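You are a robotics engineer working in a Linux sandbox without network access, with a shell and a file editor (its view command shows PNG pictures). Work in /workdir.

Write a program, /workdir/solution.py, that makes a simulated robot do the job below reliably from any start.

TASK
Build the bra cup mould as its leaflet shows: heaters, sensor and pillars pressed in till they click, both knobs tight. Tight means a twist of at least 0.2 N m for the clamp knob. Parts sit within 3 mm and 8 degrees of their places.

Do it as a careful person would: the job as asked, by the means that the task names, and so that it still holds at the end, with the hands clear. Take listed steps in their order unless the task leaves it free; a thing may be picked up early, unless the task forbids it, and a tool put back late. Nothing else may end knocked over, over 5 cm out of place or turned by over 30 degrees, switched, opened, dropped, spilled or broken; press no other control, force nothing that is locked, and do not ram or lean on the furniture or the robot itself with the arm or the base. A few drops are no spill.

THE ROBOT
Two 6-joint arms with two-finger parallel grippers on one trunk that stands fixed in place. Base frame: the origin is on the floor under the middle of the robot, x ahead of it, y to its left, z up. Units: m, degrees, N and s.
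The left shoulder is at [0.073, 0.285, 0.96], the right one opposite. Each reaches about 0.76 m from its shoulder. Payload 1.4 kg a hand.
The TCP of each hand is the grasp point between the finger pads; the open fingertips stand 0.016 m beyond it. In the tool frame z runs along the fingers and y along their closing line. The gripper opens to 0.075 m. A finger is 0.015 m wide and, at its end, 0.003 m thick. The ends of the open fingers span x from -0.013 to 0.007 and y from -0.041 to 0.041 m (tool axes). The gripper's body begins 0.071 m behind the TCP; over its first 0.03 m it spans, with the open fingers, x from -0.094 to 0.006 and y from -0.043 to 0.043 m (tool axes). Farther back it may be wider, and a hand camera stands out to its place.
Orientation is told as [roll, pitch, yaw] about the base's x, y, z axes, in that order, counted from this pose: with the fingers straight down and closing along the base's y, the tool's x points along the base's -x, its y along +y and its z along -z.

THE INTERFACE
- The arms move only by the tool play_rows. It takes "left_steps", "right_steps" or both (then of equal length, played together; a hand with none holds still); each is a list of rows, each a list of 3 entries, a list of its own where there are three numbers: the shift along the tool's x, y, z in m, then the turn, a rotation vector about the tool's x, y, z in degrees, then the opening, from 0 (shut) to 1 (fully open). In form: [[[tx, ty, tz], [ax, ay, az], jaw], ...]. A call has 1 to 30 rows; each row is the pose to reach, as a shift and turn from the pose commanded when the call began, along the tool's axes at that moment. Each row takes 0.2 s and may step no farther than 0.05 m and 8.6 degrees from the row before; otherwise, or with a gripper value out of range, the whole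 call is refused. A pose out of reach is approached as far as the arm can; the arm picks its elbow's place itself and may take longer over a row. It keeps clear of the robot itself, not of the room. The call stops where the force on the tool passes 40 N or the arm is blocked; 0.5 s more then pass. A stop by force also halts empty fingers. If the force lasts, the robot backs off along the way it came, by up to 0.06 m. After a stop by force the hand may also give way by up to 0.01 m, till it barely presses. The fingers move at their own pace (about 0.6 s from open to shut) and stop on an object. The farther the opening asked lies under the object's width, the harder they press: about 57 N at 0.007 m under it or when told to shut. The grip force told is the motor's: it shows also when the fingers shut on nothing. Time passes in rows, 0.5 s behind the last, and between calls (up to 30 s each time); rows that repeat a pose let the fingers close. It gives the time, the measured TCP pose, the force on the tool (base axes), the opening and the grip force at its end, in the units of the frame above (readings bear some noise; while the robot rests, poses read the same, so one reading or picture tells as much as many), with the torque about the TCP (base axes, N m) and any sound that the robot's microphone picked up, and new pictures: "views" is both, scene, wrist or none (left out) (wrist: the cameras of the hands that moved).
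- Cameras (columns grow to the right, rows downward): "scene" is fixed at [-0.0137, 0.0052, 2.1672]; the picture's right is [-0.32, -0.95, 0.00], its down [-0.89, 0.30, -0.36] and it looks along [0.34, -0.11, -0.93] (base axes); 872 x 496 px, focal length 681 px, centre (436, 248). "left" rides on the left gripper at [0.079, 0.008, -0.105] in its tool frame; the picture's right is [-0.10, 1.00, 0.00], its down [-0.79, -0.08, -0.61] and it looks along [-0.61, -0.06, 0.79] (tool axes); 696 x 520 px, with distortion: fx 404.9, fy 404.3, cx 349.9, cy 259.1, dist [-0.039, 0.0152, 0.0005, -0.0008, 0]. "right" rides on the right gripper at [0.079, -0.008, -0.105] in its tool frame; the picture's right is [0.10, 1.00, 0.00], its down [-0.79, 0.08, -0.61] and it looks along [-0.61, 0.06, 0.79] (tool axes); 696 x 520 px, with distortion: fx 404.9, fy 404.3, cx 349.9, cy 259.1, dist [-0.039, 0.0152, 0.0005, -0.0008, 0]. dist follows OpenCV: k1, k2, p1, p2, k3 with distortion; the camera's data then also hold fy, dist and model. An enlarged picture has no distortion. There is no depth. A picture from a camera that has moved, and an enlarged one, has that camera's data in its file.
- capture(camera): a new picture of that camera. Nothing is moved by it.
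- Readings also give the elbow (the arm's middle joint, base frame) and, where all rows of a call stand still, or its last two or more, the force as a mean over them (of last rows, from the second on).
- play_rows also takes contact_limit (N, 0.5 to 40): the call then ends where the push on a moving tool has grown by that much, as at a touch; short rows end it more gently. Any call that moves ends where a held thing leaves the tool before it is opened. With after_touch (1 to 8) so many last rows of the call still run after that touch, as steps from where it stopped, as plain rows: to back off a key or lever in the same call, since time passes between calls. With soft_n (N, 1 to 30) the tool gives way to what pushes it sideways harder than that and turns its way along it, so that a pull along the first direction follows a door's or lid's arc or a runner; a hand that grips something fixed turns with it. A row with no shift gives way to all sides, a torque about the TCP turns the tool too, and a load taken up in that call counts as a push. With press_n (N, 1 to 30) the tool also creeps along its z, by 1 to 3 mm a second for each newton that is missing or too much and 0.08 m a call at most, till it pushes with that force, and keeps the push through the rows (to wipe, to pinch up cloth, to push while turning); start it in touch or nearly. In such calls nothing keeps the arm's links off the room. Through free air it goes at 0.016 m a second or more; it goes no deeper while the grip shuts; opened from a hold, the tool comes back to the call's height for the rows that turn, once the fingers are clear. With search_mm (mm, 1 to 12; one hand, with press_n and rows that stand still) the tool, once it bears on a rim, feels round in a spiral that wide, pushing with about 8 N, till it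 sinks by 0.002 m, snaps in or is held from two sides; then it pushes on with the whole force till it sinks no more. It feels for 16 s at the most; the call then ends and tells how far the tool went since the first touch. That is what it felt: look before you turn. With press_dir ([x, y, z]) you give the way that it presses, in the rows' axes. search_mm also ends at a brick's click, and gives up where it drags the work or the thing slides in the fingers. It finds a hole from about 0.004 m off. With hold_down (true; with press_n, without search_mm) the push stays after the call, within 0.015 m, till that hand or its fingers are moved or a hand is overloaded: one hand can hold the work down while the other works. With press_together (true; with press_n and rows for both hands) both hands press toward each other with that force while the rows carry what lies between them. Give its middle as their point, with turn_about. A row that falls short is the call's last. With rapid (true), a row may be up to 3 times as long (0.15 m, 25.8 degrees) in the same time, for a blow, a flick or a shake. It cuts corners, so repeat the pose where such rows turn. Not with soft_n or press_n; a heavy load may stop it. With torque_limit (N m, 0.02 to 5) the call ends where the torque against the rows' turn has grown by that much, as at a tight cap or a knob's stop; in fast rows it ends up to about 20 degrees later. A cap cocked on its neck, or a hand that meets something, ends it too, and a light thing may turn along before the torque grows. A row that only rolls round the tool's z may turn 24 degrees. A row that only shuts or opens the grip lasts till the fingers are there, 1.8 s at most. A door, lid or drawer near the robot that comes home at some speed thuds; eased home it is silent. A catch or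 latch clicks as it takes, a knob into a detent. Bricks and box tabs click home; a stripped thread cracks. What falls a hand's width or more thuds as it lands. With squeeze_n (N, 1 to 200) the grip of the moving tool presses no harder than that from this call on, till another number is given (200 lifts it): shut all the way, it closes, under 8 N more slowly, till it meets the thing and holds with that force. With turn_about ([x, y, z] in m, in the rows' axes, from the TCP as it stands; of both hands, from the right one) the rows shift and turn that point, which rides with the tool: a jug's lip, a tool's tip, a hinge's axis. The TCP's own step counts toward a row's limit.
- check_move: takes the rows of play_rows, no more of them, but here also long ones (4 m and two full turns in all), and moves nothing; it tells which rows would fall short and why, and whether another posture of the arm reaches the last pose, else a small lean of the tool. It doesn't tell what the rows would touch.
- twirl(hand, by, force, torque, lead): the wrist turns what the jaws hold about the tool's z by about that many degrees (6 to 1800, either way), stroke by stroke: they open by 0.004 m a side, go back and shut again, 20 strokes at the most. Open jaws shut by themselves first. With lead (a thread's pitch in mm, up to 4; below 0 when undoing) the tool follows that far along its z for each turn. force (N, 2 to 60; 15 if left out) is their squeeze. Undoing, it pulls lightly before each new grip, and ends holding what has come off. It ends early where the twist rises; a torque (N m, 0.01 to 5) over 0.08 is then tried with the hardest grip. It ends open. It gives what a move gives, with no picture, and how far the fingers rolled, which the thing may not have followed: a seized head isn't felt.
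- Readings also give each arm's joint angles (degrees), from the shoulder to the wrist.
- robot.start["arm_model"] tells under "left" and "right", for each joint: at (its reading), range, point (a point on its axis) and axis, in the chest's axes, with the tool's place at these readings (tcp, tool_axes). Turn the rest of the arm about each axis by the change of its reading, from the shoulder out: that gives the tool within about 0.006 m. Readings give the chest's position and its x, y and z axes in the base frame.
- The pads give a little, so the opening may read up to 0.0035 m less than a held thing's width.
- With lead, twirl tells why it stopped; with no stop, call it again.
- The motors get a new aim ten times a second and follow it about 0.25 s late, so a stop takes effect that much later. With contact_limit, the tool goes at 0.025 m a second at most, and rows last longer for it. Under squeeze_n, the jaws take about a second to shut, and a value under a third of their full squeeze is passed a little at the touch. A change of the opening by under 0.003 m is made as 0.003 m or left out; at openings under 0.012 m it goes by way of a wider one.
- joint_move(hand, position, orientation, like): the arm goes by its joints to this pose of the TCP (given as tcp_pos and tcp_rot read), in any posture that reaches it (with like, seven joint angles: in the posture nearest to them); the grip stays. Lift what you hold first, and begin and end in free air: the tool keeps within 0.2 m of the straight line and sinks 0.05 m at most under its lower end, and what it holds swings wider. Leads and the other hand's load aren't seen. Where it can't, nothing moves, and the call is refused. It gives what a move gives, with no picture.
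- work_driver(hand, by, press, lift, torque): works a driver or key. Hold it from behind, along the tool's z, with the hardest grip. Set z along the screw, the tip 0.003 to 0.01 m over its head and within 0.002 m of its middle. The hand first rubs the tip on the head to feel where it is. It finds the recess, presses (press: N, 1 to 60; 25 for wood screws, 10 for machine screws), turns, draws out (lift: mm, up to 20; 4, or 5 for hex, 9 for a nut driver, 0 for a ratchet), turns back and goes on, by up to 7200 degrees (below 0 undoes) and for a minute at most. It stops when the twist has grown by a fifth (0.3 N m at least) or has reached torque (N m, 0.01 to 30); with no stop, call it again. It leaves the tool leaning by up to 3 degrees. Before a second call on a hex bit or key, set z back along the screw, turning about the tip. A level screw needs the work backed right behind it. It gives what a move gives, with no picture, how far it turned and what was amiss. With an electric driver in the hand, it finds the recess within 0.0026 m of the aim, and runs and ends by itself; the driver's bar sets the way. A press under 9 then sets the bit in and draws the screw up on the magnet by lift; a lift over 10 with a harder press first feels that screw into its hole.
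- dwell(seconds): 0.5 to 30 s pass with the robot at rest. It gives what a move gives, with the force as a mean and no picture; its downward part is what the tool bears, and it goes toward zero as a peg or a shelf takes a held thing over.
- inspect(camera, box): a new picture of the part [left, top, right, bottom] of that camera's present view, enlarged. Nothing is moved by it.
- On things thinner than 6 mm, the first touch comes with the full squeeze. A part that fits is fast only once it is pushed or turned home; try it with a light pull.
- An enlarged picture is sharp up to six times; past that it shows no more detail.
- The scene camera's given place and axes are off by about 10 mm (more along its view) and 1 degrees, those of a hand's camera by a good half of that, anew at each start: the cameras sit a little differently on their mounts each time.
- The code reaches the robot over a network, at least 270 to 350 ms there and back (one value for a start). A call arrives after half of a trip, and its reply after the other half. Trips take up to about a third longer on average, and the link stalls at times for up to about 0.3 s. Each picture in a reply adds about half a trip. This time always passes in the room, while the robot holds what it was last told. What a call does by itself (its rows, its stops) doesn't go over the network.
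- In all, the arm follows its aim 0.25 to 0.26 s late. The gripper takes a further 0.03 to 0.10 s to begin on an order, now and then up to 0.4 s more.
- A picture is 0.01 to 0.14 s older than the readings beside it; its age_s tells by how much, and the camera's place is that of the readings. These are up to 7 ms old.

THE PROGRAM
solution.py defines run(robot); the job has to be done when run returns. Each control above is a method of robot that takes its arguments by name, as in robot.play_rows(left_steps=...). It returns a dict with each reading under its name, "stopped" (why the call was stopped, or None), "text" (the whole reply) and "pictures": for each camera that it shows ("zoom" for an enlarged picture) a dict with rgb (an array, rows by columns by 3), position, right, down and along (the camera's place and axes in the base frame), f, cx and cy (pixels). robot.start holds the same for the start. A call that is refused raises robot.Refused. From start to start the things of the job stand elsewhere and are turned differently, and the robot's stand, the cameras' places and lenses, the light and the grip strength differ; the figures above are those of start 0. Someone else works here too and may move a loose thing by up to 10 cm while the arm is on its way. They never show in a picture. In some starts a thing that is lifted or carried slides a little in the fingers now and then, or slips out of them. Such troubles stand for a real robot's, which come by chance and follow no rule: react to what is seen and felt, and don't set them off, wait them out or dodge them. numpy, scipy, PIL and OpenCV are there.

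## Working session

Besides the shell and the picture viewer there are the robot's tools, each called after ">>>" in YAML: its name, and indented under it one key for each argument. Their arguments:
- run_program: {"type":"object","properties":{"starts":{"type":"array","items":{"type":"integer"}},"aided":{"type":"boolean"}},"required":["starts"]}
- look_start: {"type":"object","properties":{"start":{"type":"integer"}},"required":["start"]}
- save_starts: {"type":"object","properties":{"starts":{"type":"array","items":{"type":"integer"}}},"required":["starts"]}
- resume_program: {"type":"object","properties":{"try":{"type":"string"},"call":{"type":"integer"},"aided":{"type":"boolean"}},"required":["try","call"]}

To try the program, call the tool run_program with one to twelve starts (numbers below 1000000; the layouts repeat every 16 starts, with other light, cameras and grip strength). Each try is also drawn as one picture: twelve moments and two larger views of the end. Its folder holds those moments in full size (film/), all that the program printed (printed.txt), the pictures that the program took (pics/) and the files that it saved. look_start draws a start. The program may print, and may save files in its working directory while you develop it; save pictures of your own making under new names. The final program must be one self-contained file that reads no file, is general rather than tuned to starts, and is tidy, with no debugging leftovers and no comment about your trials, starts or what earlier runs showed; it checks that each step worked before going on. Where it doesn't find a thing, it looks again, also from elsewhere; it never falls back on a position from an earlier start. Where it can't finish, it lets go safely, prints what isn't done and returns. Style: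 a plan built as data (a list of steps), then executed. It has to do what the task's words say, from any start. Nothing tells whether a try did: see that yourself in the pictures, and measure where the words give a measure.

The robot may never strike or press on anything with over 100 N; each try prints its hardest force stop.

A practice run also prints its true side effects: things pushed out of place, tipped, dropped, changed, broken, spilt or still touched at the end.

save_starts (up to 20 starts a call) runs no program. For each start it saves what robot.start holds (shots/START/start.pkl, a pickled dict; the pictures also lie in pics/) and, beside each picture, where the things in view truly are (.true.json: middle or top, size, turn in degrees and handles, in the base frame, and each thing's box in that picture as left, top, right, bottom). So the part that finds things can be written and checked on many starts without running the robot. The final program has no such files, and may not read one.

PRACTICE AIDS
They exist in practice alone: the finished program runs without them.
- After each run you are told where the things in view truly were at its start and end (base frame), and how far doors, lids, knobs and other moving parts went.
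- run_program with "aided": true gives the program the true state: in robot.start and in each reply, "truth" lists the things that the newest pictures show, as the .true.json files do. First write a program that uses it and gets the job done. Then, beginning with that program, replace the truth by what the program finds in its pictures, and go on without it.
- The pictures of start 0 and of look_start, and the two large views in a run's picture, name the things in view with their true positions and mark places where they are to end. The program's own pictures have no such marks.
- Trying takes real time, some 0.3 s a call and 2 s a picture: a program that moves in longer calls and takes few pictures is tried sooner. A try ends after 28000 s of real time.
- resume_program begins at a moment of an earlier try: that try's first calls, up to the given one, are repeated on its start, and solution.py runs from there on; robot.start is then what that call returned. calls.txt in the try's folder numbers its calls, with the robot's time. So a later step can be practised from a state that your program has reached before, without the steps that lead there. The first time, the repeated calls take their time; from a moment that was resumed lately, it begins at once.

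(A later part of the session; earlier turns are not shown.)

```bash
cd /workdir; cat dev/src/80_handling.py
```

```text
# ------------------------------------------------------------------ taking and putting

PECKS = np.array([(0, 0)] * 4 + [(radius * np.cos(2.4 * k), radius * np.sin(2.4 * k))
                                 for k, radius in enumerate(np.linspace(0.6, 2.8, 16))]) * MM


def approach(bench, leg):
    """Look, and plan anew where needed, till a hand stands right before the thing; give the leg."""
    thing, pictures = leg.thing, []
    for _ in range(5):
        arm, tool = leg.arm, thing.pose @ leg.spin @ leg.grasp.pose
        before = arm.reach(tool @ BACK)
        if pictures:
            bench.travel(arm, [before], leg.grasp.opening)
            pictures.append(bench.look(arm))
        else:
            pictures.append(bench.view(arm, thing, 0.17 + thing.kind.size, like=before))
        if not bench.recheck(thing, pictures):
            thing.lost = True
            raise Trouble(f"the {thing.kind.name} is not where it was")
        tools = thing.pose @ thing.kind.spins @ leg.grasp.pose
        changes = np.linalg.norm(difference(tools, tool) * np.repeat([1, 0.03], 3), axis=1)
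        nearest = changes.argmin()
        if changes[nearest] > 6 * MM or not np.isfinite(room_costs(bench, arm, thing, leg.grasp, tools[nearest, None], 0.0, 0.0)[0]):
            leg = plan_carry(bench, [thing], leg.goals)
            if leg is None:
                raise Trouble(f"no grasp takes the {thing.kind.name} to its place")
        else:
            leg.spin = thing.kind.spins[nearest]
            if len(pictures) > 1:
                return leg
    raise Trouble(f"the {thing.kind.name} does not show plainly")


def seize(leg):
    """Close the fingers on a thing that lies before the hand."""
    thing, arm, grasp = leg.thing, leg.arm, leg.grasp
    tool = thing.pose @ leg.spin @ grasp.pose
    near_table = lowest(arm, arm.solve(tool), hand_balls(arm, grasp.opening)) < TABLE + 3 * MM
    goal = raised(tool, -0.5 * MM * near_table)
    arm.settle(tool @ shift(z=-0.025), 2.5 * MM)
    arm.line(goal, 0.006, learn=not near_table)
    for tolerance in (2 * MM, 4 * MM, 4 * MM):
        if arm.miss(tool) > tolerance:
            arm.line(goal, learn=arm.miss(tool) > 4 * MM)
    off = difference(inverse(arm.tool) @ tool @ inverse(grasp.pose), inverse(grasp.pose))
    log("seize", thing.kind.name, arm.side, "miss", mm(difference(inverse(tool) @ arm.tool, np.eye(4))), "tilt", round(np.arccos(-tool[2, 2]) / DEG))  # dev
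    arm.grasp = grasp
    if arm.miss(tool) > 7 * MM:
        thing.lost = True
        raise Trouble(f"the hand does not get to the {thing.kind.name}")
    width = arm.grip(0, squeeze_n=thing.kind.squeeze if grasp.firm else 15)
    if abs(width - grasp.width + 1 * MM) > 3.5 * MM if grasp.firm else width < 4 * MM:
        thing.lost = True
        raise Trouble(f"the fingers missed the {thing.kind.name}")
    arm.held, arm.grasp = thing, replace(grasp, pose=inverse(moved(inverse(grasp.pose), off * [1, 0, 1, 0, 1, 0])), width=width)
    arm.seized = arm.grasp.pose


def holds(arm):
    return arm.held is not None and arm.width > 0.45 * min(arm.grasp.width, 16 * MM)


def check_hold(arm):
    if not holds(arm):
        raise Trouble(f"the {arm.held.kind.name} has slipped out")


def held_pose(arm):
    return arm.tool @ inverse(arm.grasp.pose)


def held_solids(arm):
    return arm.held.kind.shape.solids.at(held_pose(arm)) if arm.held else Solids()


def lift(bench, arm):
    """Raise the seized thing till it is free; one that sticks is let go again."""
    thing, host, arm.loaded = arm.held, arm.held.host, True
    arm.origin = Place(inverse(host.pose) @ thing.pose, sunk_depth(thing) - 2 * MM, host) if host else Place(thing.pose)
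    goal = raised(arm.tool, sunk_depth(thing) + HOVER)
    for count in range(4):
        with contextlib.suppress(Trouble):
            arm.line(goal, 0.006)
        check_hold(arm)
        if goal[2, 3] - arm.tool[2, 3] < 0.6 * HOVER or count > 1 and not host:
            thing.host, thing.placed = None, False
            return
    thing.placed = host is bench.mould
    release(arm, arm.origin)
    raise Trouble(f"the {thing.kind.name} does not come free")


def sight_held(arm, pictures, others, doubt=0):
    """Correct the held thing's pose in the hand by a picture of the hand's camera and, if there is one, another from aside.

    The thing is taken to have slid in the fingers only where that fits far better, or where there is much doubt.
    """
    kind, tool = arm.held.kind, arm.tool
    (own, *aside), shape = kind.looks(pictures, tool[:3, 3])
    aside = [picture for picture in aside if len(shape.trace(picture, held_pose(arm), others)[0]) > 15]
    start = tool @ inverse(arm.seized if aside else arm.grasp.pose)
    pads = tool @ shift(z=8 * MM) @ rot("y", -34 * DEG)
    slack = ([3, 2, 3], [3, 3, 3]) if not kind.small else ([2, 0.7, 2 if aside else 0.5], [0.5, 1, 0.5])
    leans, depths, rolls = np.arange(-30, 31, 5 if kind is DIE else 3), np.arange(-10, 11, 2), np.arange(-18, 19, 6) if kind is DIE else [0]
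    end_on = kind.small and abs(start[:3, 2] @ pads[:3, 2]) > 0.85
    if (end_on or kind is SPRING) and not aside:
        # A coil, or a part seen from its end, shows neither its lean nor its depth.
        slack, leans, depths = ([2, 0.7, 0.05], [0.05] * 3), [0], [0]
    if end_on and kind is not SPRING:
        own.cover(box((-0.03, 0), (-0.03, 0.03), (-0.022, -0.02)).at(pose(start[:3, 3] + kind.length * start[:3, 2], pads[:3, :3])))
    plays = [0.5 * MM, 0.5 * MM + 0.015 * (start[2, 3] - PLATE_TOP)] if aside else [0.0]

    def fitted(T):
        twists = freedom(*slack, pads[:3, :3])
        twists[:3, 3:] = np.cross(twists[3:, 3:].T, T[:3, 3] - pads[:3, 3]).T
        return fit_outline([own, *aside], shape, T, twists, (3 if kind.small else 6) * MM, others, plays)

    def sought(leans, rolls, count):
        x, y, z = np.multiply(grid(rolls, leans, rolls), DEG)
        poses = pads @ rot("x", x) @ rot("y", y) @ rot("z", z) @ inverse(pads) @ start
        offsets = np.stack(grid(np.arange(-8, 9, 2), [0], depths), 1) * MM @ pads[:3, :3].T
        return max((fitted(T) for _, T in search_outline([own, *aside], shape, poses, offsets, 2 * MM, count)), key=lambda fit: fit.merit)

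    fit = fitted(start)
    if aside and (shifted := sought([0], [0], 1)).merit > 1.1 * fit.merit:
        fit = shifted
    if aside or fit.support < 0.65:
        slid, gain = sought(leans, rolls, 5), 1 + (0.05 if not kind.small else 0.25 if aside else 0.5) / (1 + doubt)
        if slid.merit > gain * fit.merit and slid.support > (0.4 if aside else 0.6):
            fit = slid
    log("held", kind.name, round(fit.support, 2), fit.count, mm(difference(inverse(tool) @ fit.pose, inverse(arm.seized))), "aside", len(aside), "endon", int(end_on))  # dev
    if fit.support > 0.4:
        arm.grasp = replace(arm.grasp, pose=inverse(fit.pose) @ tool)


def lookout(bench, arm, place):
    """A posture over a place; a pin is held a little aside there, so that it does not hide its hole."""
    over = place.tool(arm.grasp, place.depth + HOVER)
    if place.host and arm.held.kind in SNAPS:
        q = arm.solve(over @ shift(y=np.array([-0.014, 0.014])))
        q = q[arm.room(q) > DEG]
        gaps = clearance(arm, q, bench.obstacles(arm), laden_balls(arm, arm.width))
        if np.any(gaps > 5 * MM):
            return q[gaps.argmax()]
    return arm.reach(over)


def take_aim(bench, arm, place, doubt):
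    """Look at the held thing and at its seat."""
    check_hold(arm)
    note_aim(bench, arm, place)  # dev
    host, pictures = place.host, [bench.look(arm)]
    if host:
        shows = bench.place_host(host, pictures[0], held_solids(arm))
        pictures += bench.watch(arm, host, raised(place.pose, place.depth + 0.015)[:3, 3])
        if not shows and len(pictures) == 1:
            host.lost = True
            raise Trouble(f"the {host.kind.name} is not where it was")
    sight_held(arm, pictures, bench.solids(), doubt)


def suit(bench, arm, place):
    """A place spun to suit the hand. Where that can't hold the thing upright there, a little lean is overlooked."""
    kind, grasp = arm.held.kind, arm.grasp
    for lean in np.array([0, 0.5, -0.5, 1, -1]) * kind.lean * DEG:
        held = moved(np.eye(4), np.r_[0, 0, 0, lean * grasp.pose[:3, 1]]) @ grasp.pose
        costs = room_costs(bench, arm, arm.held, grasp, place.pose @ kind.spins @ held, place.depth, 0.0)
        costs[0] -= 1.5
        if np.isfinite(costs.min()):
            log("suit", lean / DEG, costs.argmin()) if lean or costs.argmin() else None  # dev
            arm.grasp = replace(grasp, pose=held)
            return place.spun(kind.spins[costs.argmin()])
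    raise Trouble(f"the {kind.name} can not be brought to its place as it is held")


def bring(bench, arm, place, doubt=0):
    """Carry the held thing to just over a place; give that place, spun to suit the hand."""
    place = suit(bench, arm, place)
    for _ in range(4):
        bench.travel(arm, [lookout(bench, arm, place)])
        if arm.grasp.firm:
            take_aim(bench, arm, place, doubt)
        place = suit(bench, arm, place)
        if arm.miss(place.tool(arm.grasp, place.depth + HOVER)) < 22 * MM:
            return place
    raise Trouble(f"the {arm.held.kind.name} does not stay still in the hand")


def height_over(arm, place):
    """How far the held thing still is over its place."""
    return held_pose(arm)[2, 3] - place.pose[2, 3]


def rise(arm, height):
    """Poses that take the tool straight up to a height."""
    way = max(height - arm.tool[2, 3], 0.0)
    return list(between(arm.tool, raised(arm.tool, way), int(way / (5 * MM)) + 1))


def peck(arm, aim, force):
    """Lift the tool off, take it over an aim and dip it a little below that."""
    poses = rise(arm, aim[2, 3] + 8 * MM) + [raised(aim, height * MM) for height in (8, 8, 7, 3, 0, -3, -4)]
    arm.push(poses, np.r_[np.zeros(len(poses) - 2), force / 3, force])


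def insert(bench, arm, place):
    """Peck with the held thing round its seat till it goes in, and now and then take aim anew; give the place."""
    drift, rims = np.zeros(3), []
    for count, offset in enumerate(np.c_[PECKS, np.zeros(len(PECKS))]):
        if count in (4, 9, 15):
            arm.push(rise(arm, place.tool(arm.grasp, place.depth + HOVER)[2, 3]), 0)
            place, rims = bring(bench, arm, place, count // 4), []
        mouth = raised(place.pose, place.depth + np.clip(np.percentile(rims or [0], 70), -3 * MM, 3 * MM))
        aim = shift(*offset - drift) @ mouth @ arm.grasp.pose
        if not rims:
            arm.line(raised(aim, 15 * MM))
            arm.line(raised(aim, 8 * MM))
        peck(arm, aim, 3)
        if held_pose(arm)[2, 3] < mouth[2, 3] - 2 * MM:
            log("peck", count, ((held_pose(arm) - mouth)[:3, 3] / MM).round(1), "drift", (drift / MM).round(1))  # dev
            arm.push([raised(aim, -depth * MM) for depth in (7, 10, 10)], [4, 7, 8])
        check_hold(arm)
        off = (held_pose(arm) - mouth)[:3, 3]
        log("peck", count, (off / MM).round(1), "drift", (drift / MM).round(1))  # dev
        if "snap" in arm.heard or off[2] < -min(0.55 * place.depth, 4.3 * MM) and lower(arm, place) < 0.45 * place.depth + 2 * MM:
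            return place
        rims.append(height_over(arm, place) - place.depth)
        drift = np.clip(drift + (off - offset) * [1, 1, 0] / min(count + 3, 6), -4 * MM, 4 * MM)
    raise Trouble(f"the {arm.held.kind.name} does not find its seat")


def lower(arm, place):
    """Take the held thing straight down into its seat and lean on it there; tell how far over its place it ends."""
    height = max(height_over(arm, place), 0.0) + 1.5 * MM
    poses = between(arm.tool, raised(arm.tool, -height), int(height / (4 * MM)) + 1)
    arm.push(np.r_[poses, poses[-1:]], 4)
    log("lowered", round(height_over(arm, place) / MM, 1))  # dev
    return height_over(arm, place)


def lay(arm, place):
    """Take the held thing down to the table without leaning on it, for that would set it rolling."""
    arm.line(place.tool(arm.grasp, 8 * MM))
    for _ in range(3):
        arm.line(raised(arm.tool, 0.5 * MM - height_over(arm, place)), 0.004, learn=False)
        if height_over(arm, place) < 2.5 * MM:
            break
    return place


def press(arm, forces):
    """Push down in ever harder pulses till something clicks or the tool slips off; tell whether it clicked."""
    start = arm.tool
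    for force in forces:
        if "snap" not in arm.heard and arm.miss(start) < 12 * MM:
            pulse = np.r_[np.linspace(7, force, 4), force, np.linspace(force, 4, 4)]
            arm.push([arm.tool] * len(pulse), pulse)
            log("press", force, arm.heard, arm.reply["stopped"], ((arm.tool - start)[:3, 3] / MM).round(1))  # dev
    return "snap" in arm.heard


def release(arm, place):
    """Leave the held thing at a place: open the fingers and draw the hand back."""
    arm.relax()
    arm.held.pose, arm.held.host = place.pose, place.host
    arm.held = None
    path = arm.solve(between(arm.tool, arm.tool @ BACK, 7))
    with contextlib.suppress(Trouble):
        arm.follow(np.r_[[arm.joints], path[np.cumprod(arm.room(path) > -0.5 * DEG) > 0]], opening=arm.grasp.opening, squeeze_n=200)


def withdraw(bench, arm):
    """Open a hand that is close to something, and draw it back."""
    if not bench.folded(arm):
        arm.relax()
        arm.grip(max(arm.grasp.opening if arm.grasp else 0.0, arm.opening), squeeze_n=200)
        bench.back_off(arm, arm.opening)


def put(bench, arm, place, for_good=False):
    """Bring the held thing to a place and leave it there; a pin that is to stay is pressed in."""
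    thing = arm.held
    place = bring(bench, arm, place)
    arm.heard = ""
    try:
        place = insert(bench, arm, place) if place.host else lay(arm, place)
    except Trouble:
        if "snap" not in arm.heard:
            arm.push(rise(arm, place.tool(arm.grasp, place.depth + HOVER)[2, 3]), 0)
            raise
    if place.host is bench.mould:
        thing.done = thing.kind in SNAPS and press(arm, (18, 24, 28) * for_good)
        thing.placed = for_good or thing.done
    log("put", thing.kind.name, "height", round(height_over(arm, place) / MM, 1), "heard", arm.heard)  # dev
    release(arm, place)


def carry(bench, leg):
    """Do a first leg, or a better one once the thing shows plainly; tell whether it ended at a goal."""
    leg = approach(bench, leg)
    seize(leg)
    lift(bench, leg.arm)
    put(bench, leg.arm, leg.place, leg.last)
    return leg.last or leg.thing.done


def set_down(bench, arm):
    """Put the held thing down somewhere safe: as it rests, or else just as it is held."""
    thing = arm.held
    sight_held(arm, [bench.look(arm)], bench.solids())
    places = free_places(bench, thing) + [arm.origin] * (arm.origin.host is not bench.mould)
    resting = len(places)
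    turned = pose([0, 0, 0], held_pose(arm)[:3, :3])
    drop = -apply(turned @ arm.grasp.pose, laden_balls(arm, arm.grasp.opening)[:, :3])[:, 2].min() + 4 * MM
    spots = np.unique([(place.pose @ shift(z=thing.kind.middle))[:2, 3].round(3) for place in places if not place.host], axis=0)
    places += [Place(shift(*spot, TABLE + drop) @ rot("z", heading * DEG) @ turned, cost=6.0)
               for spot in spots for heading in range(0, 360, 30)]
    tools = np.array([place.pose @ thing.kind.spins @ arm.grasp.pose for place in places])
    costs = reach_costs(arm, tools, np.array([[place.depth] for place in places])).min(1) + [place.cost for place in places]
    for k in np.argsort(costs + bench.chance.uniform(0, 1, len(costs)))[:np.isfinite(costs).sum()]:
        if np.isfinite(room_costs(bench, arm, thing, arm.grasp, tools[k], places[k].depth).min()):
            put(bench, arm, places[k])
            thing.lost = k >= resting
            return
    raise Trouble(f"there is no room to put the {thing.kind.name} down")


def press_home(bench, thing):
    """Press a pin that stands in its hole with the shut fingertips; tell whether it clicked."""
    top = thing.pose @ shift(z=thing.kind.length)
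    options = []
    for arm, lean in itertools.product(bench.arms, range(-30, 51, 10)):
        tips = Grasp(tool_axes(0, lean * DEG) @ shift(-1.5 * MM - 5 * MM * np.sign(lean), 0, -16 * MM), 0.0, 0.0)
        tools = top @ thing.kind.spins @ tips.pose
        costs = room_costs(bench, arm, thing, tips, tools, 5 * MM) + bench.chance.uniform(0, 0.3)
        options.append((costs.min(), arm, tools[costs.argmin()]))
    cost, arm, tool = min(options, key=lambda option: option[0])
    if not np.isfinite(cost):
        raise Trouble(f"no hand gets at the {thing.kind.name} to press it")
    tool = inverse(thing.pose) @ tool
    bench.travel(arm, [arm.reach(raised(thing.pose @ tool, 27 * MM))], 0.0)
    bench.place_host(bench.mould, bench.look(arm))
    tool, drift, arm.heard = thing.pose @ tool, np.zeros(3), ""
    arm.line(raised(tool, 14 * MM))
    for _ in range(6):
        peck(arm, shift(*-drift) @ raised(tool, 3 * MM), 0)
        off = (arm.tool - tool)[:3, 3]
        log("touch", (off / MM).round(1))  # dev
        if np.linalg.norm(off[:2]) < 2 * MM:
            press(arm, (16, 24, 30, 36))
            break
        drift += 0.4 * off * [1, 1, 0]
    log("pressed", thing.kind.name, arm.heard, mm(difference(arm.tool, tool)))  # dev
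    thing.done = "snap" in arm.heard
    arm.relax()
    arm.line(raised(tool, 27 * MM))
    return thing.done
```

```bash
cd /workdir; cat dev/src/82_room.py dev/src/85_knobs.py dev/src/90_plan.py
```

```text
# ------------------------------------------------------------------ making room


def move(bench, things, choices, keep_off=NO_ZONE, depth=0):
    """Take one of the things to a goal, by way of stops and making room where needed; give that thing.

    choices gives lists of goals, the best list first.
    """
    for _ in range(12):
        leg = next(filter(None, (plan_carry(bench, things, goals) for goals in choices())), None)
        if leg is None and depth < 3:
            leg = make_room(bench, things, choices, keep_off, depth)
        elif leg is None:
            break
        if leg:
            things = [leg.thing]
            if carry(bench, leg):
                return leg.thing
    raise Trouble(f"the {things[0].kind.name} does not get to its place")


def move_aside(bench, thing, keep_off=NO_ZONE, depth=0):
    move(bench, [thing], lambda: [free_places(bench, thing, keep_off)], keep_off, depth)


def make_room(bench, things, choices, keep_off, depth):
    """Shift one thing that bars the way, a small one rather than a large one; where none does, give the leg."""
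    parts = [thing for thing in bench.things if thing.kind in PARTS and not (thing.placed or thing.done)]
    small, racks = [part for part in parts if part.kind.small], bench.loose(RACK)
    for movable in (small, small + racks, parts + racks):
        legs = []
        for thing in things:
            with bench.supposing([other for other in movable if other not in (thing, thing.host)]):
                legs.append(plan_carry(bench, [thing], choices()[-1]))
        leg = cheapest(legs)
        if leg:
            break
    else:
        raise Trouble(f"no grasp takes a {things[0].kind.name} to its place")
    zones, others = list(leg.zones()), [other for other in movable if other not in (leg.thing, leg.thing.host)]
    keep_off = np.vstack([keep_off, *zones])
    for zone in zones:
        gaps = {other: zone_gaps(other.solids, zone).min() for other in others}
        log("room", leg.thing.kind.name, {o.kind.name + str(k): round(g / MM) for k, (o, g) in enumerate(gaps.items()) if g < 6 * MM})  # dev
        if any(gaps.get(rack, 1.0) < 2 * MM for rack in racks):
            return shift_rack(bench, racks[0], zone, keep_off, depth)
        if min(gaps.values(), default=1.0) < 2 * MM:
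            return move_aside(bench, min(gaps, key=gaps.get), keep_off, depth + 1)
    return leg


def dragged(T, point, way):
    """The pose in which the rack ends when a point of it is led along a way."""
    for step in [way / 8] * 8:
        lever = (point - T[:3, 3]) * [1, 1, 0]
        T = shift(*point + step) @ rot("z", np.cross(lever, step)[2] / (0.07 ** 2 + lever @ lever)) @ shift(*-point) @ T
        point = point + step
    return T


def shift_rack(bench, rack, zone, keep_off, depth):
    """Drag the rack out of a zone by one of its pillars, so little that it stays at its place."""
    small = [thing for thing in bench.things if thing.kind.small and not thing.host]
    fixed, hull = bench.solids([rack, *bench.guests(rack), *small]), skin(RACK.shape.solids, 0.012)
    least = min(fixed.distance(apply(rack.pose, hull)).min(), 4 * MM)
    options = []
    for pillar in bench.guests(rack):
        for heading, length in itertools.product(np.arange(0, 360, 30) * DEG, (0.02, 0.032, 0.045, 0.06, 0.075)):
            way = length * np.array([np.cos(heading), np.sin(heading), 0])
            T = dragged(rack.pose, pillar.middle, way)
            off, sweep = difference(T, bench.rack_home), apply(between(rack.pose, T, 3), hull).reshape(-1, 3)
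            if (pillar.kind is PILLAR and np.linalg.norm(off[:2]) < 0.038 and abs(off[5]) < 20 * DEG
                    and fixed.distance(sweep).min() >= least):
                gap = min(zone_gaps(RACK.shape.solids.at(T), zone).min(), 0.015)
                swept = [thing for thing in small if thing.solids.distance(sweep).min()
                         < min(6 * MM, thing.solids.distance(apply(rack.pose, hull)).min() - MM)]
                options.append((gap - 0.003 * len(swept) - 0.05 * length, gap, pillar, way, swept, sweep))
    for _, gap, pillar, way, swept, sweep in sorted(options, key=lambda option: -option[0])[:12]:
        with bench.supposing(set(bench.guests(rack)) - {pillar}):
            arrives = plan_leg(bench, pillar, [Place(raised(shift(*way) @ pillar.pose, 0.0))])
        leg = arrives and plan_leg(bench, pillar, [Place(pillar.pose)])
        if leg and gap > zone_gaps(rack.solids, zone).min() + MM:
            log("drag", (way / MM).round(), "gap", round(gap / MM, 1), "swept", len(swept))  # dev
            for thing in swept:
                move_aside(bench, thing, np.r_[keep_off, np.c_[sweep, np.zeros(len(sweep))]], depth + 1)
            return drag(bench, leg, way)
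    raise Trouble("the rack can not be shifted out of the way")


def drag(bench, leg, way):
    """Lead a pillar along a way while it stands in the rack, and look where the rack has got to."""
    leg = approach(bench, leg)
    arm, rack, start = leg.arm, leg.thing.host, leg.thing.middle
    seize(leg)
    rack.lost, tool = True, arm.tool
    try:
        poses = between(tool, shift(*way) @ tool, int(np.linalg.norm(way) / 0.004))
        arm.push(poses, 3, unit(way))
    finally:
        bench.set_pose(rack, dragged(rack.pose, start, (arm.tool - tool)[:3, 3] * [1, 1, 0]))
        release(arm, Place(inverse(rack.pose) @ leg.thing.pose, host=rack))
    bench.locate(rack)


def fetch_strays(bench):
    """Fetch the parts that no hand would get at any more once their turn has come."""
    built = []
    for kind in PARTS:
        built += [Thing(kind, seat.pose) for seat in bench.seats(bench.mould, kind)]
        for thing in bench.loose(kind) if kind.small else ():
            with bench.supposing([other for other in bench.things if other.kind.small and other is not thing and not other.done], built):
                easy = (thing.host or any(np.isfinite(room_costs(bench, arm, thing, grasp, thing.pose @ kind.spins @ grasp.pose, 0.0, 5 * MM).min())
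                                          for arm in bench.arms for grasp in kind.grasps) or len(makeshift_grasps(bench, thing)) > 10)
            if not easy:
                log("stray", kind.name, (thing.middle / MM).round())  # dev
                move_aside(bench, thing)
# ------------------------------------------------------------------ turning the knobs

PITCH = 1.25 * MM
NOTCH = 7.5 * DEG  # the turn of one row
TWIST = 0.4  # the twist at which a knob is tight for sure, in N m


def swing(bench, arm, knob, grasp):
    """The tool's poses, seen from a knob, through which a grasp has room to turn it clockwise."""
    tools = rot("z", -np.arange(0, 4 * np.pi, NOTCH)) @ grasp.pose
    q = arm.solve(flat(knob.pose, FRAME_TOP) @ tools)
    balls = hand_balls(arm, grasp.opening)
    free = arm.room(q) > 3 * DEG
    free[free] = clearance(arm, q[free], bench.obstacles(arm, [knob]), balls[balls[:, 2] < -0.01]) > 3 * MM
    runs = np.split(np.arange(len(q)), np.flatnonzero(np.diff(free)) + 1)
    return tools[max((run for run in runs if free[run[0]]), key=len, default=[])]


def plan_strokes(bench, knob):
    """The arm and grasp that turn a knob best, and the tool's poses of one stroke."""
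    options = []
    for arm, grasp in itertools.product(bench.arms, KNOB.grasps):
        tools = swing(bench, arm, knob, grasp)
        tools = tools[max(0, len(tools) - 20) // 2:][:20]
        if len(tools) > 3:
            cost = room_costs(bench, arm, knob, grasp, knob.pose @ tools[None, len(tools) // 2], 0.0)[0]
            options.append((cost + grasp.cost + 50 / len(tools) + bench.chance.uniform(0, 0.3 + 0.3 * bench.setbacks), arm, grasp, tools))
    if not options or not np.isfinite(min(option[0] for option in options)):
        raise Trouble("no hand has room to turn the knob")
    return min(options, key=lambda option: option[0])[1:]


def knob_gap(bench, arm, knob):
    """Look how far a knob still is over the frame."""
    pictures = [bench.look(arm)]
    bench.place_host(bench.mould, pictures[0])
    pictures += bench.watch(arm, bench.mould, knob.middle)
    twists, others = freedom([0.7, 0.7, 2], [0.1] * 3), bench.solids([knob, bench.mould])
    fit = max((fit_outline(pictures, KNOB.shape, raised(knob.pose, height * MM), twists, 2 * MM, others) for height in (0, -3, 3)),
              key=lambda fit: fit.support)
    known, seen = ((inverse(bench.mould.pose) @ T)[2, 3] - (FRAME_TOP - PLATE_TOP) for T in (knob.pose, fit.pose))
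    gap = max(seen, 0.0) if fit.support > 0.45 else known
    log("knob", round(fit.support, 2), len(pictures), round(known / MM, 1), round(seen / MM, 1))  # dev
    knob.pose = raised(knob.pose, gap - known)
    return gap


def tighten(bench, knob):
    """Turn a knob stroke by stroke till it is down and has resisted two short strokes in a row; tell whether it did.

    A long stroke ends where the twist rises. A short one is not stopped, so that its twist can be read.
    """
    arm, grasp, tools = plan_strokes(bench, knob)
    at = middle = len(tools) // 2
    arm.grasp = grasp
    bench.travel(arm, [arm.reach(knob.pose @ tools[at] @ BACK)], grasp.opening)
    gap = knob_gap(bench, arm, knob)
    resisted = int(gap < 2.5 * MM)
    arm.line(knob.pose @ tools[at], 0.008)
    for stroke in range(20 + int(18 * np.pi / NOTCH / len(tools))):
        notches = middle + np.array([-2, -1, 0, 1, 1, 1]) if resisted else np.arange(len(tools))
        back = np.linspace(at, notches[0], abs(at - notches[0]) + 1).round().astype(int)
        arm.follow(arm.reach(knob.pose @ tools[np.r_[back, notches[0]]]), learn=False, opening=grasp.opening)
        limit = {} if resisted else {"torque_limit": 1.5 * TWIST}
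        free = arm.push(knob.pose @ tools[notches], 2, opening=0.0, squeeze_n=200, **limit)
        twist, held = arm.reply[arm.side + "_torque"][2], abs(arm.width - grasp.width) < 7 * MM
        at = angle_between(arm.tool[:3, 1], (knob.pose @ tools)[:, :3, 1]).argmin()
        log("stroke", stroke, arm.side, notches[0], at, notches[-1], free, arm.width, twist, arm.heard, mm(difference(arm.tool, knob.pose @ tools[at])))  # dev
        if not held:
            raise Trouble("the fingers have lost the knob")
        advance = np.clip(gap, 0, max(at - notches[0], 0) * NOTCH / (2 * np.pi) * PITCH)
        knob.pose, gap = raised(knob.pose, -advance), gap - advance
        resisted = resisted + 1 if twist > TWIST or not (free or resisted) else 0
        if resisted > 2 or stroke % 7 == 6:
            gap = knob_gap(bench, arm, knob)
        if resisted > 2 and gap < 2.5 * MM:
            knob.done = True
            break
        if resisted > 5:
            break
    withdraw(bench, arm)
    return knob.done
# ------------------------------------------------------------------ the job


def get_ready(bench):
    """Find the plate, and by it learn each arm's errors and where the leaflet and the table stand."""
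    for arm in bench.arms[::-1]:
        arm.resync()
        bench.fold(arm)
    if not bench.mould:
        bench.find_plate(bench.arms[0])
    bench.find_leaflet([picture for arm in bench.arms for picture in bench.calibrate(arm)])


def candidates(bench, kind):
    """The parts of a kind that may be taken next: one that is on the plate, or else all. A missing one is looked for."""
    if not bench.loose(kind):
        bench.search(kind, bench.mould.middle)
    things = sorted(bench.loose(kind), key=lambda thing: thing.host is not bench.mould)
    if not things:
        raise Trouble(f"no {kind.name} is in sight")
    astray = [thing for thing in things if np.all(np.abs(apply(inverse(bench.mould.pose), thing.middle[None])[0, :2]) < [0.08, 0.138])]
    return astray[:1] or things


def seat_choices(bench, things):
    """The seats of the mould that are left for one of these things: the farthest alone, then all."""
    with bench.supposing(things):
        seats = bench.seats(bench.mould, things[0].kind)
    seats.sort(key=lambda seat: -np.linalg.norm((seat.pose - bench.arms[0].base)[:2, 3]))
    return [seats[:1], seats][:len(seats)]


def shows_seated(bench, thing, picture):
    """Whether a picture shows a part in its seat."""
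    with bench.supposing([thing]):
        seat = inverse(bench.mould.pose) @ thing.pose
        bench.place_host(bench.mould, picture, thing.solids)
    thing.pose, kind, others = bench.mould.pose @ seat, thing.kind, bench.solids([thing])
    if kind is SPRING:
        log("sits", "spring", colour_share([picture], kind, thing.pose, others))  # dev
        return colour_share([picture], kind, thing.pose, others) > 0.4
    twists = freedom([1, 1, 4], [1, 1, 0.1]) if kind.small else freedom([2, 2, 3], [3, 3, 1])
    fit = fit_thing([picture], kind, thing.pose, twists, 5 * MM, others)
    off = (fit.pose - thing.pose)[:3, :] @ [0, 0, kind.length / 2, 1]
    tilt = angle_between(fit.pose[:3, 2], thing.pose[:3, 2])
    log("sits", kind.name, round(fit.support, 2), fit.count, (off / MM).round(1), round(tilt / DEG, 1))  # dev
    return (fit.support > 0.5 and fit.count > 12 and np.linalg.norm(off[:2]) < 3 * MM and off[2] < (7 if kind.small else 3) * MM
            and tilt < (2 if kind is FRAME else 5) * DEG)


def sits_well(bench, thing):
    """Look whether a part sits in its seat: from where the hand is, then from elsewhere."""
    arm = bench.nearest_arm(thing.middle)
    for attempt in range(4):
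        near = not attempt and not bench.folded(arm) and thing.kind is not FRAME
        picture = bench.look(arm) if near else bench.view(arm, thing, 0.14 + thing.kind.size + 0.03 * attempt, attempt / 2)
        if shows_seated(bench, thing, picture):
            return True
    return False


def fit_part(bench, kind, count):
    """Fit parts of a kind to the mould till so many are done."""
    while bench.fitted(kind) < count:
        thing = next((thing for thing in bench.loose(kind) if thing.placed), None)
        if not thing:
            things = candidates(bench, kind)
            thing = move(bench, things, lambda: seat_choices(bench, things))
        if thing.done:
            continue
        if not sits_well(bench, thing):
            thing.lost = True
            raise Trouble(f"the {kind.name} is not in its seat")
        thing.done = press_home(bench, thing) if kind in SNAPS else tighten(bench, thing) if kind is KNOB else True
        if not thing.done:
            thing.placed = kind is KNOB or bench.chance.random() < 0.6
            raise Trouble(f"the {kind.name} is not home")
    if count == kind.count:
        bench.things = [thing for thing in bench.things if thing not in bench.loose(kind)]


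def free_hands(bench):
    """Leave both hands empty and clear of the work."""
    for arm in bench.arms:
        if holds(arm):
            set_down(bench, arm)
        elif arm.held:
            arm.held.pose, arm.held.lost, arm.held = flat(held_pose(arm), TABLE), True, None
        withdraw(bench, arm)


def recover(bench):
    """After a trouble, free the hands and look for what has gone astray."""
    free_hands(bench)
    for thing in [thing for thing in bench.things if thing.lost]:
        if thing.kind not in PARTS:
            bench.locate(thing)
            continue
        bench.things.remove(thing)
        bench.search(thing.kind, thing.middle)
    bench.troubled = False


def fold_arms(bench):
    for arm in bench.arms:
        bench.fold(arm)


@dataclass
class Step:
    name: str
    action: callable
    arguments: tuple = ()
    tries: int = 15
    vital: bool = True


PLAN = [Step("find the plate", get_ready, tries=3),
        Step("find the parts", Bench.survey, tries=3),
        Step("fetch the parts that lie out of the way", fetch_strays, tries=8, vital=False),
        *(Step(f"fit {kind.name} {number} of {kind.count}", fit_part, (kind, number))
          for kind in PARTS for number in range(1, kind.count + 1)),
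        Step("take the hands clear", fold_arms)]


def attempt(bench, step):
    """Do a step, and try again after a trouble; tell whether it was done."""
    for number in range(step.tries):
        bench.setbacks = number
        try:
            if bench.troubled:
                recover(bench)
            step.action(bench, *step.arguments)
            return True
        except (Trouble, ValueError, IndexError) as trouble:
            bench.troubled = True
            print(f"{step.name}: {trouble}")
            note_trouble(bench, step, trouble)  # dev
    return not step.vital


def run(robot):
    bench = Bench(robot)
    for number, step in enumerate(PLAN):
        if not attempt(bench, step):
            for ending in (free_hands, fold_arms):
                with contextlib.suppress(Trouble):
                    ending(bench)
            print("Not done:", ", ".join(step.name for step in PLAN[number:]))
            return
    print("The mould is built.")
```

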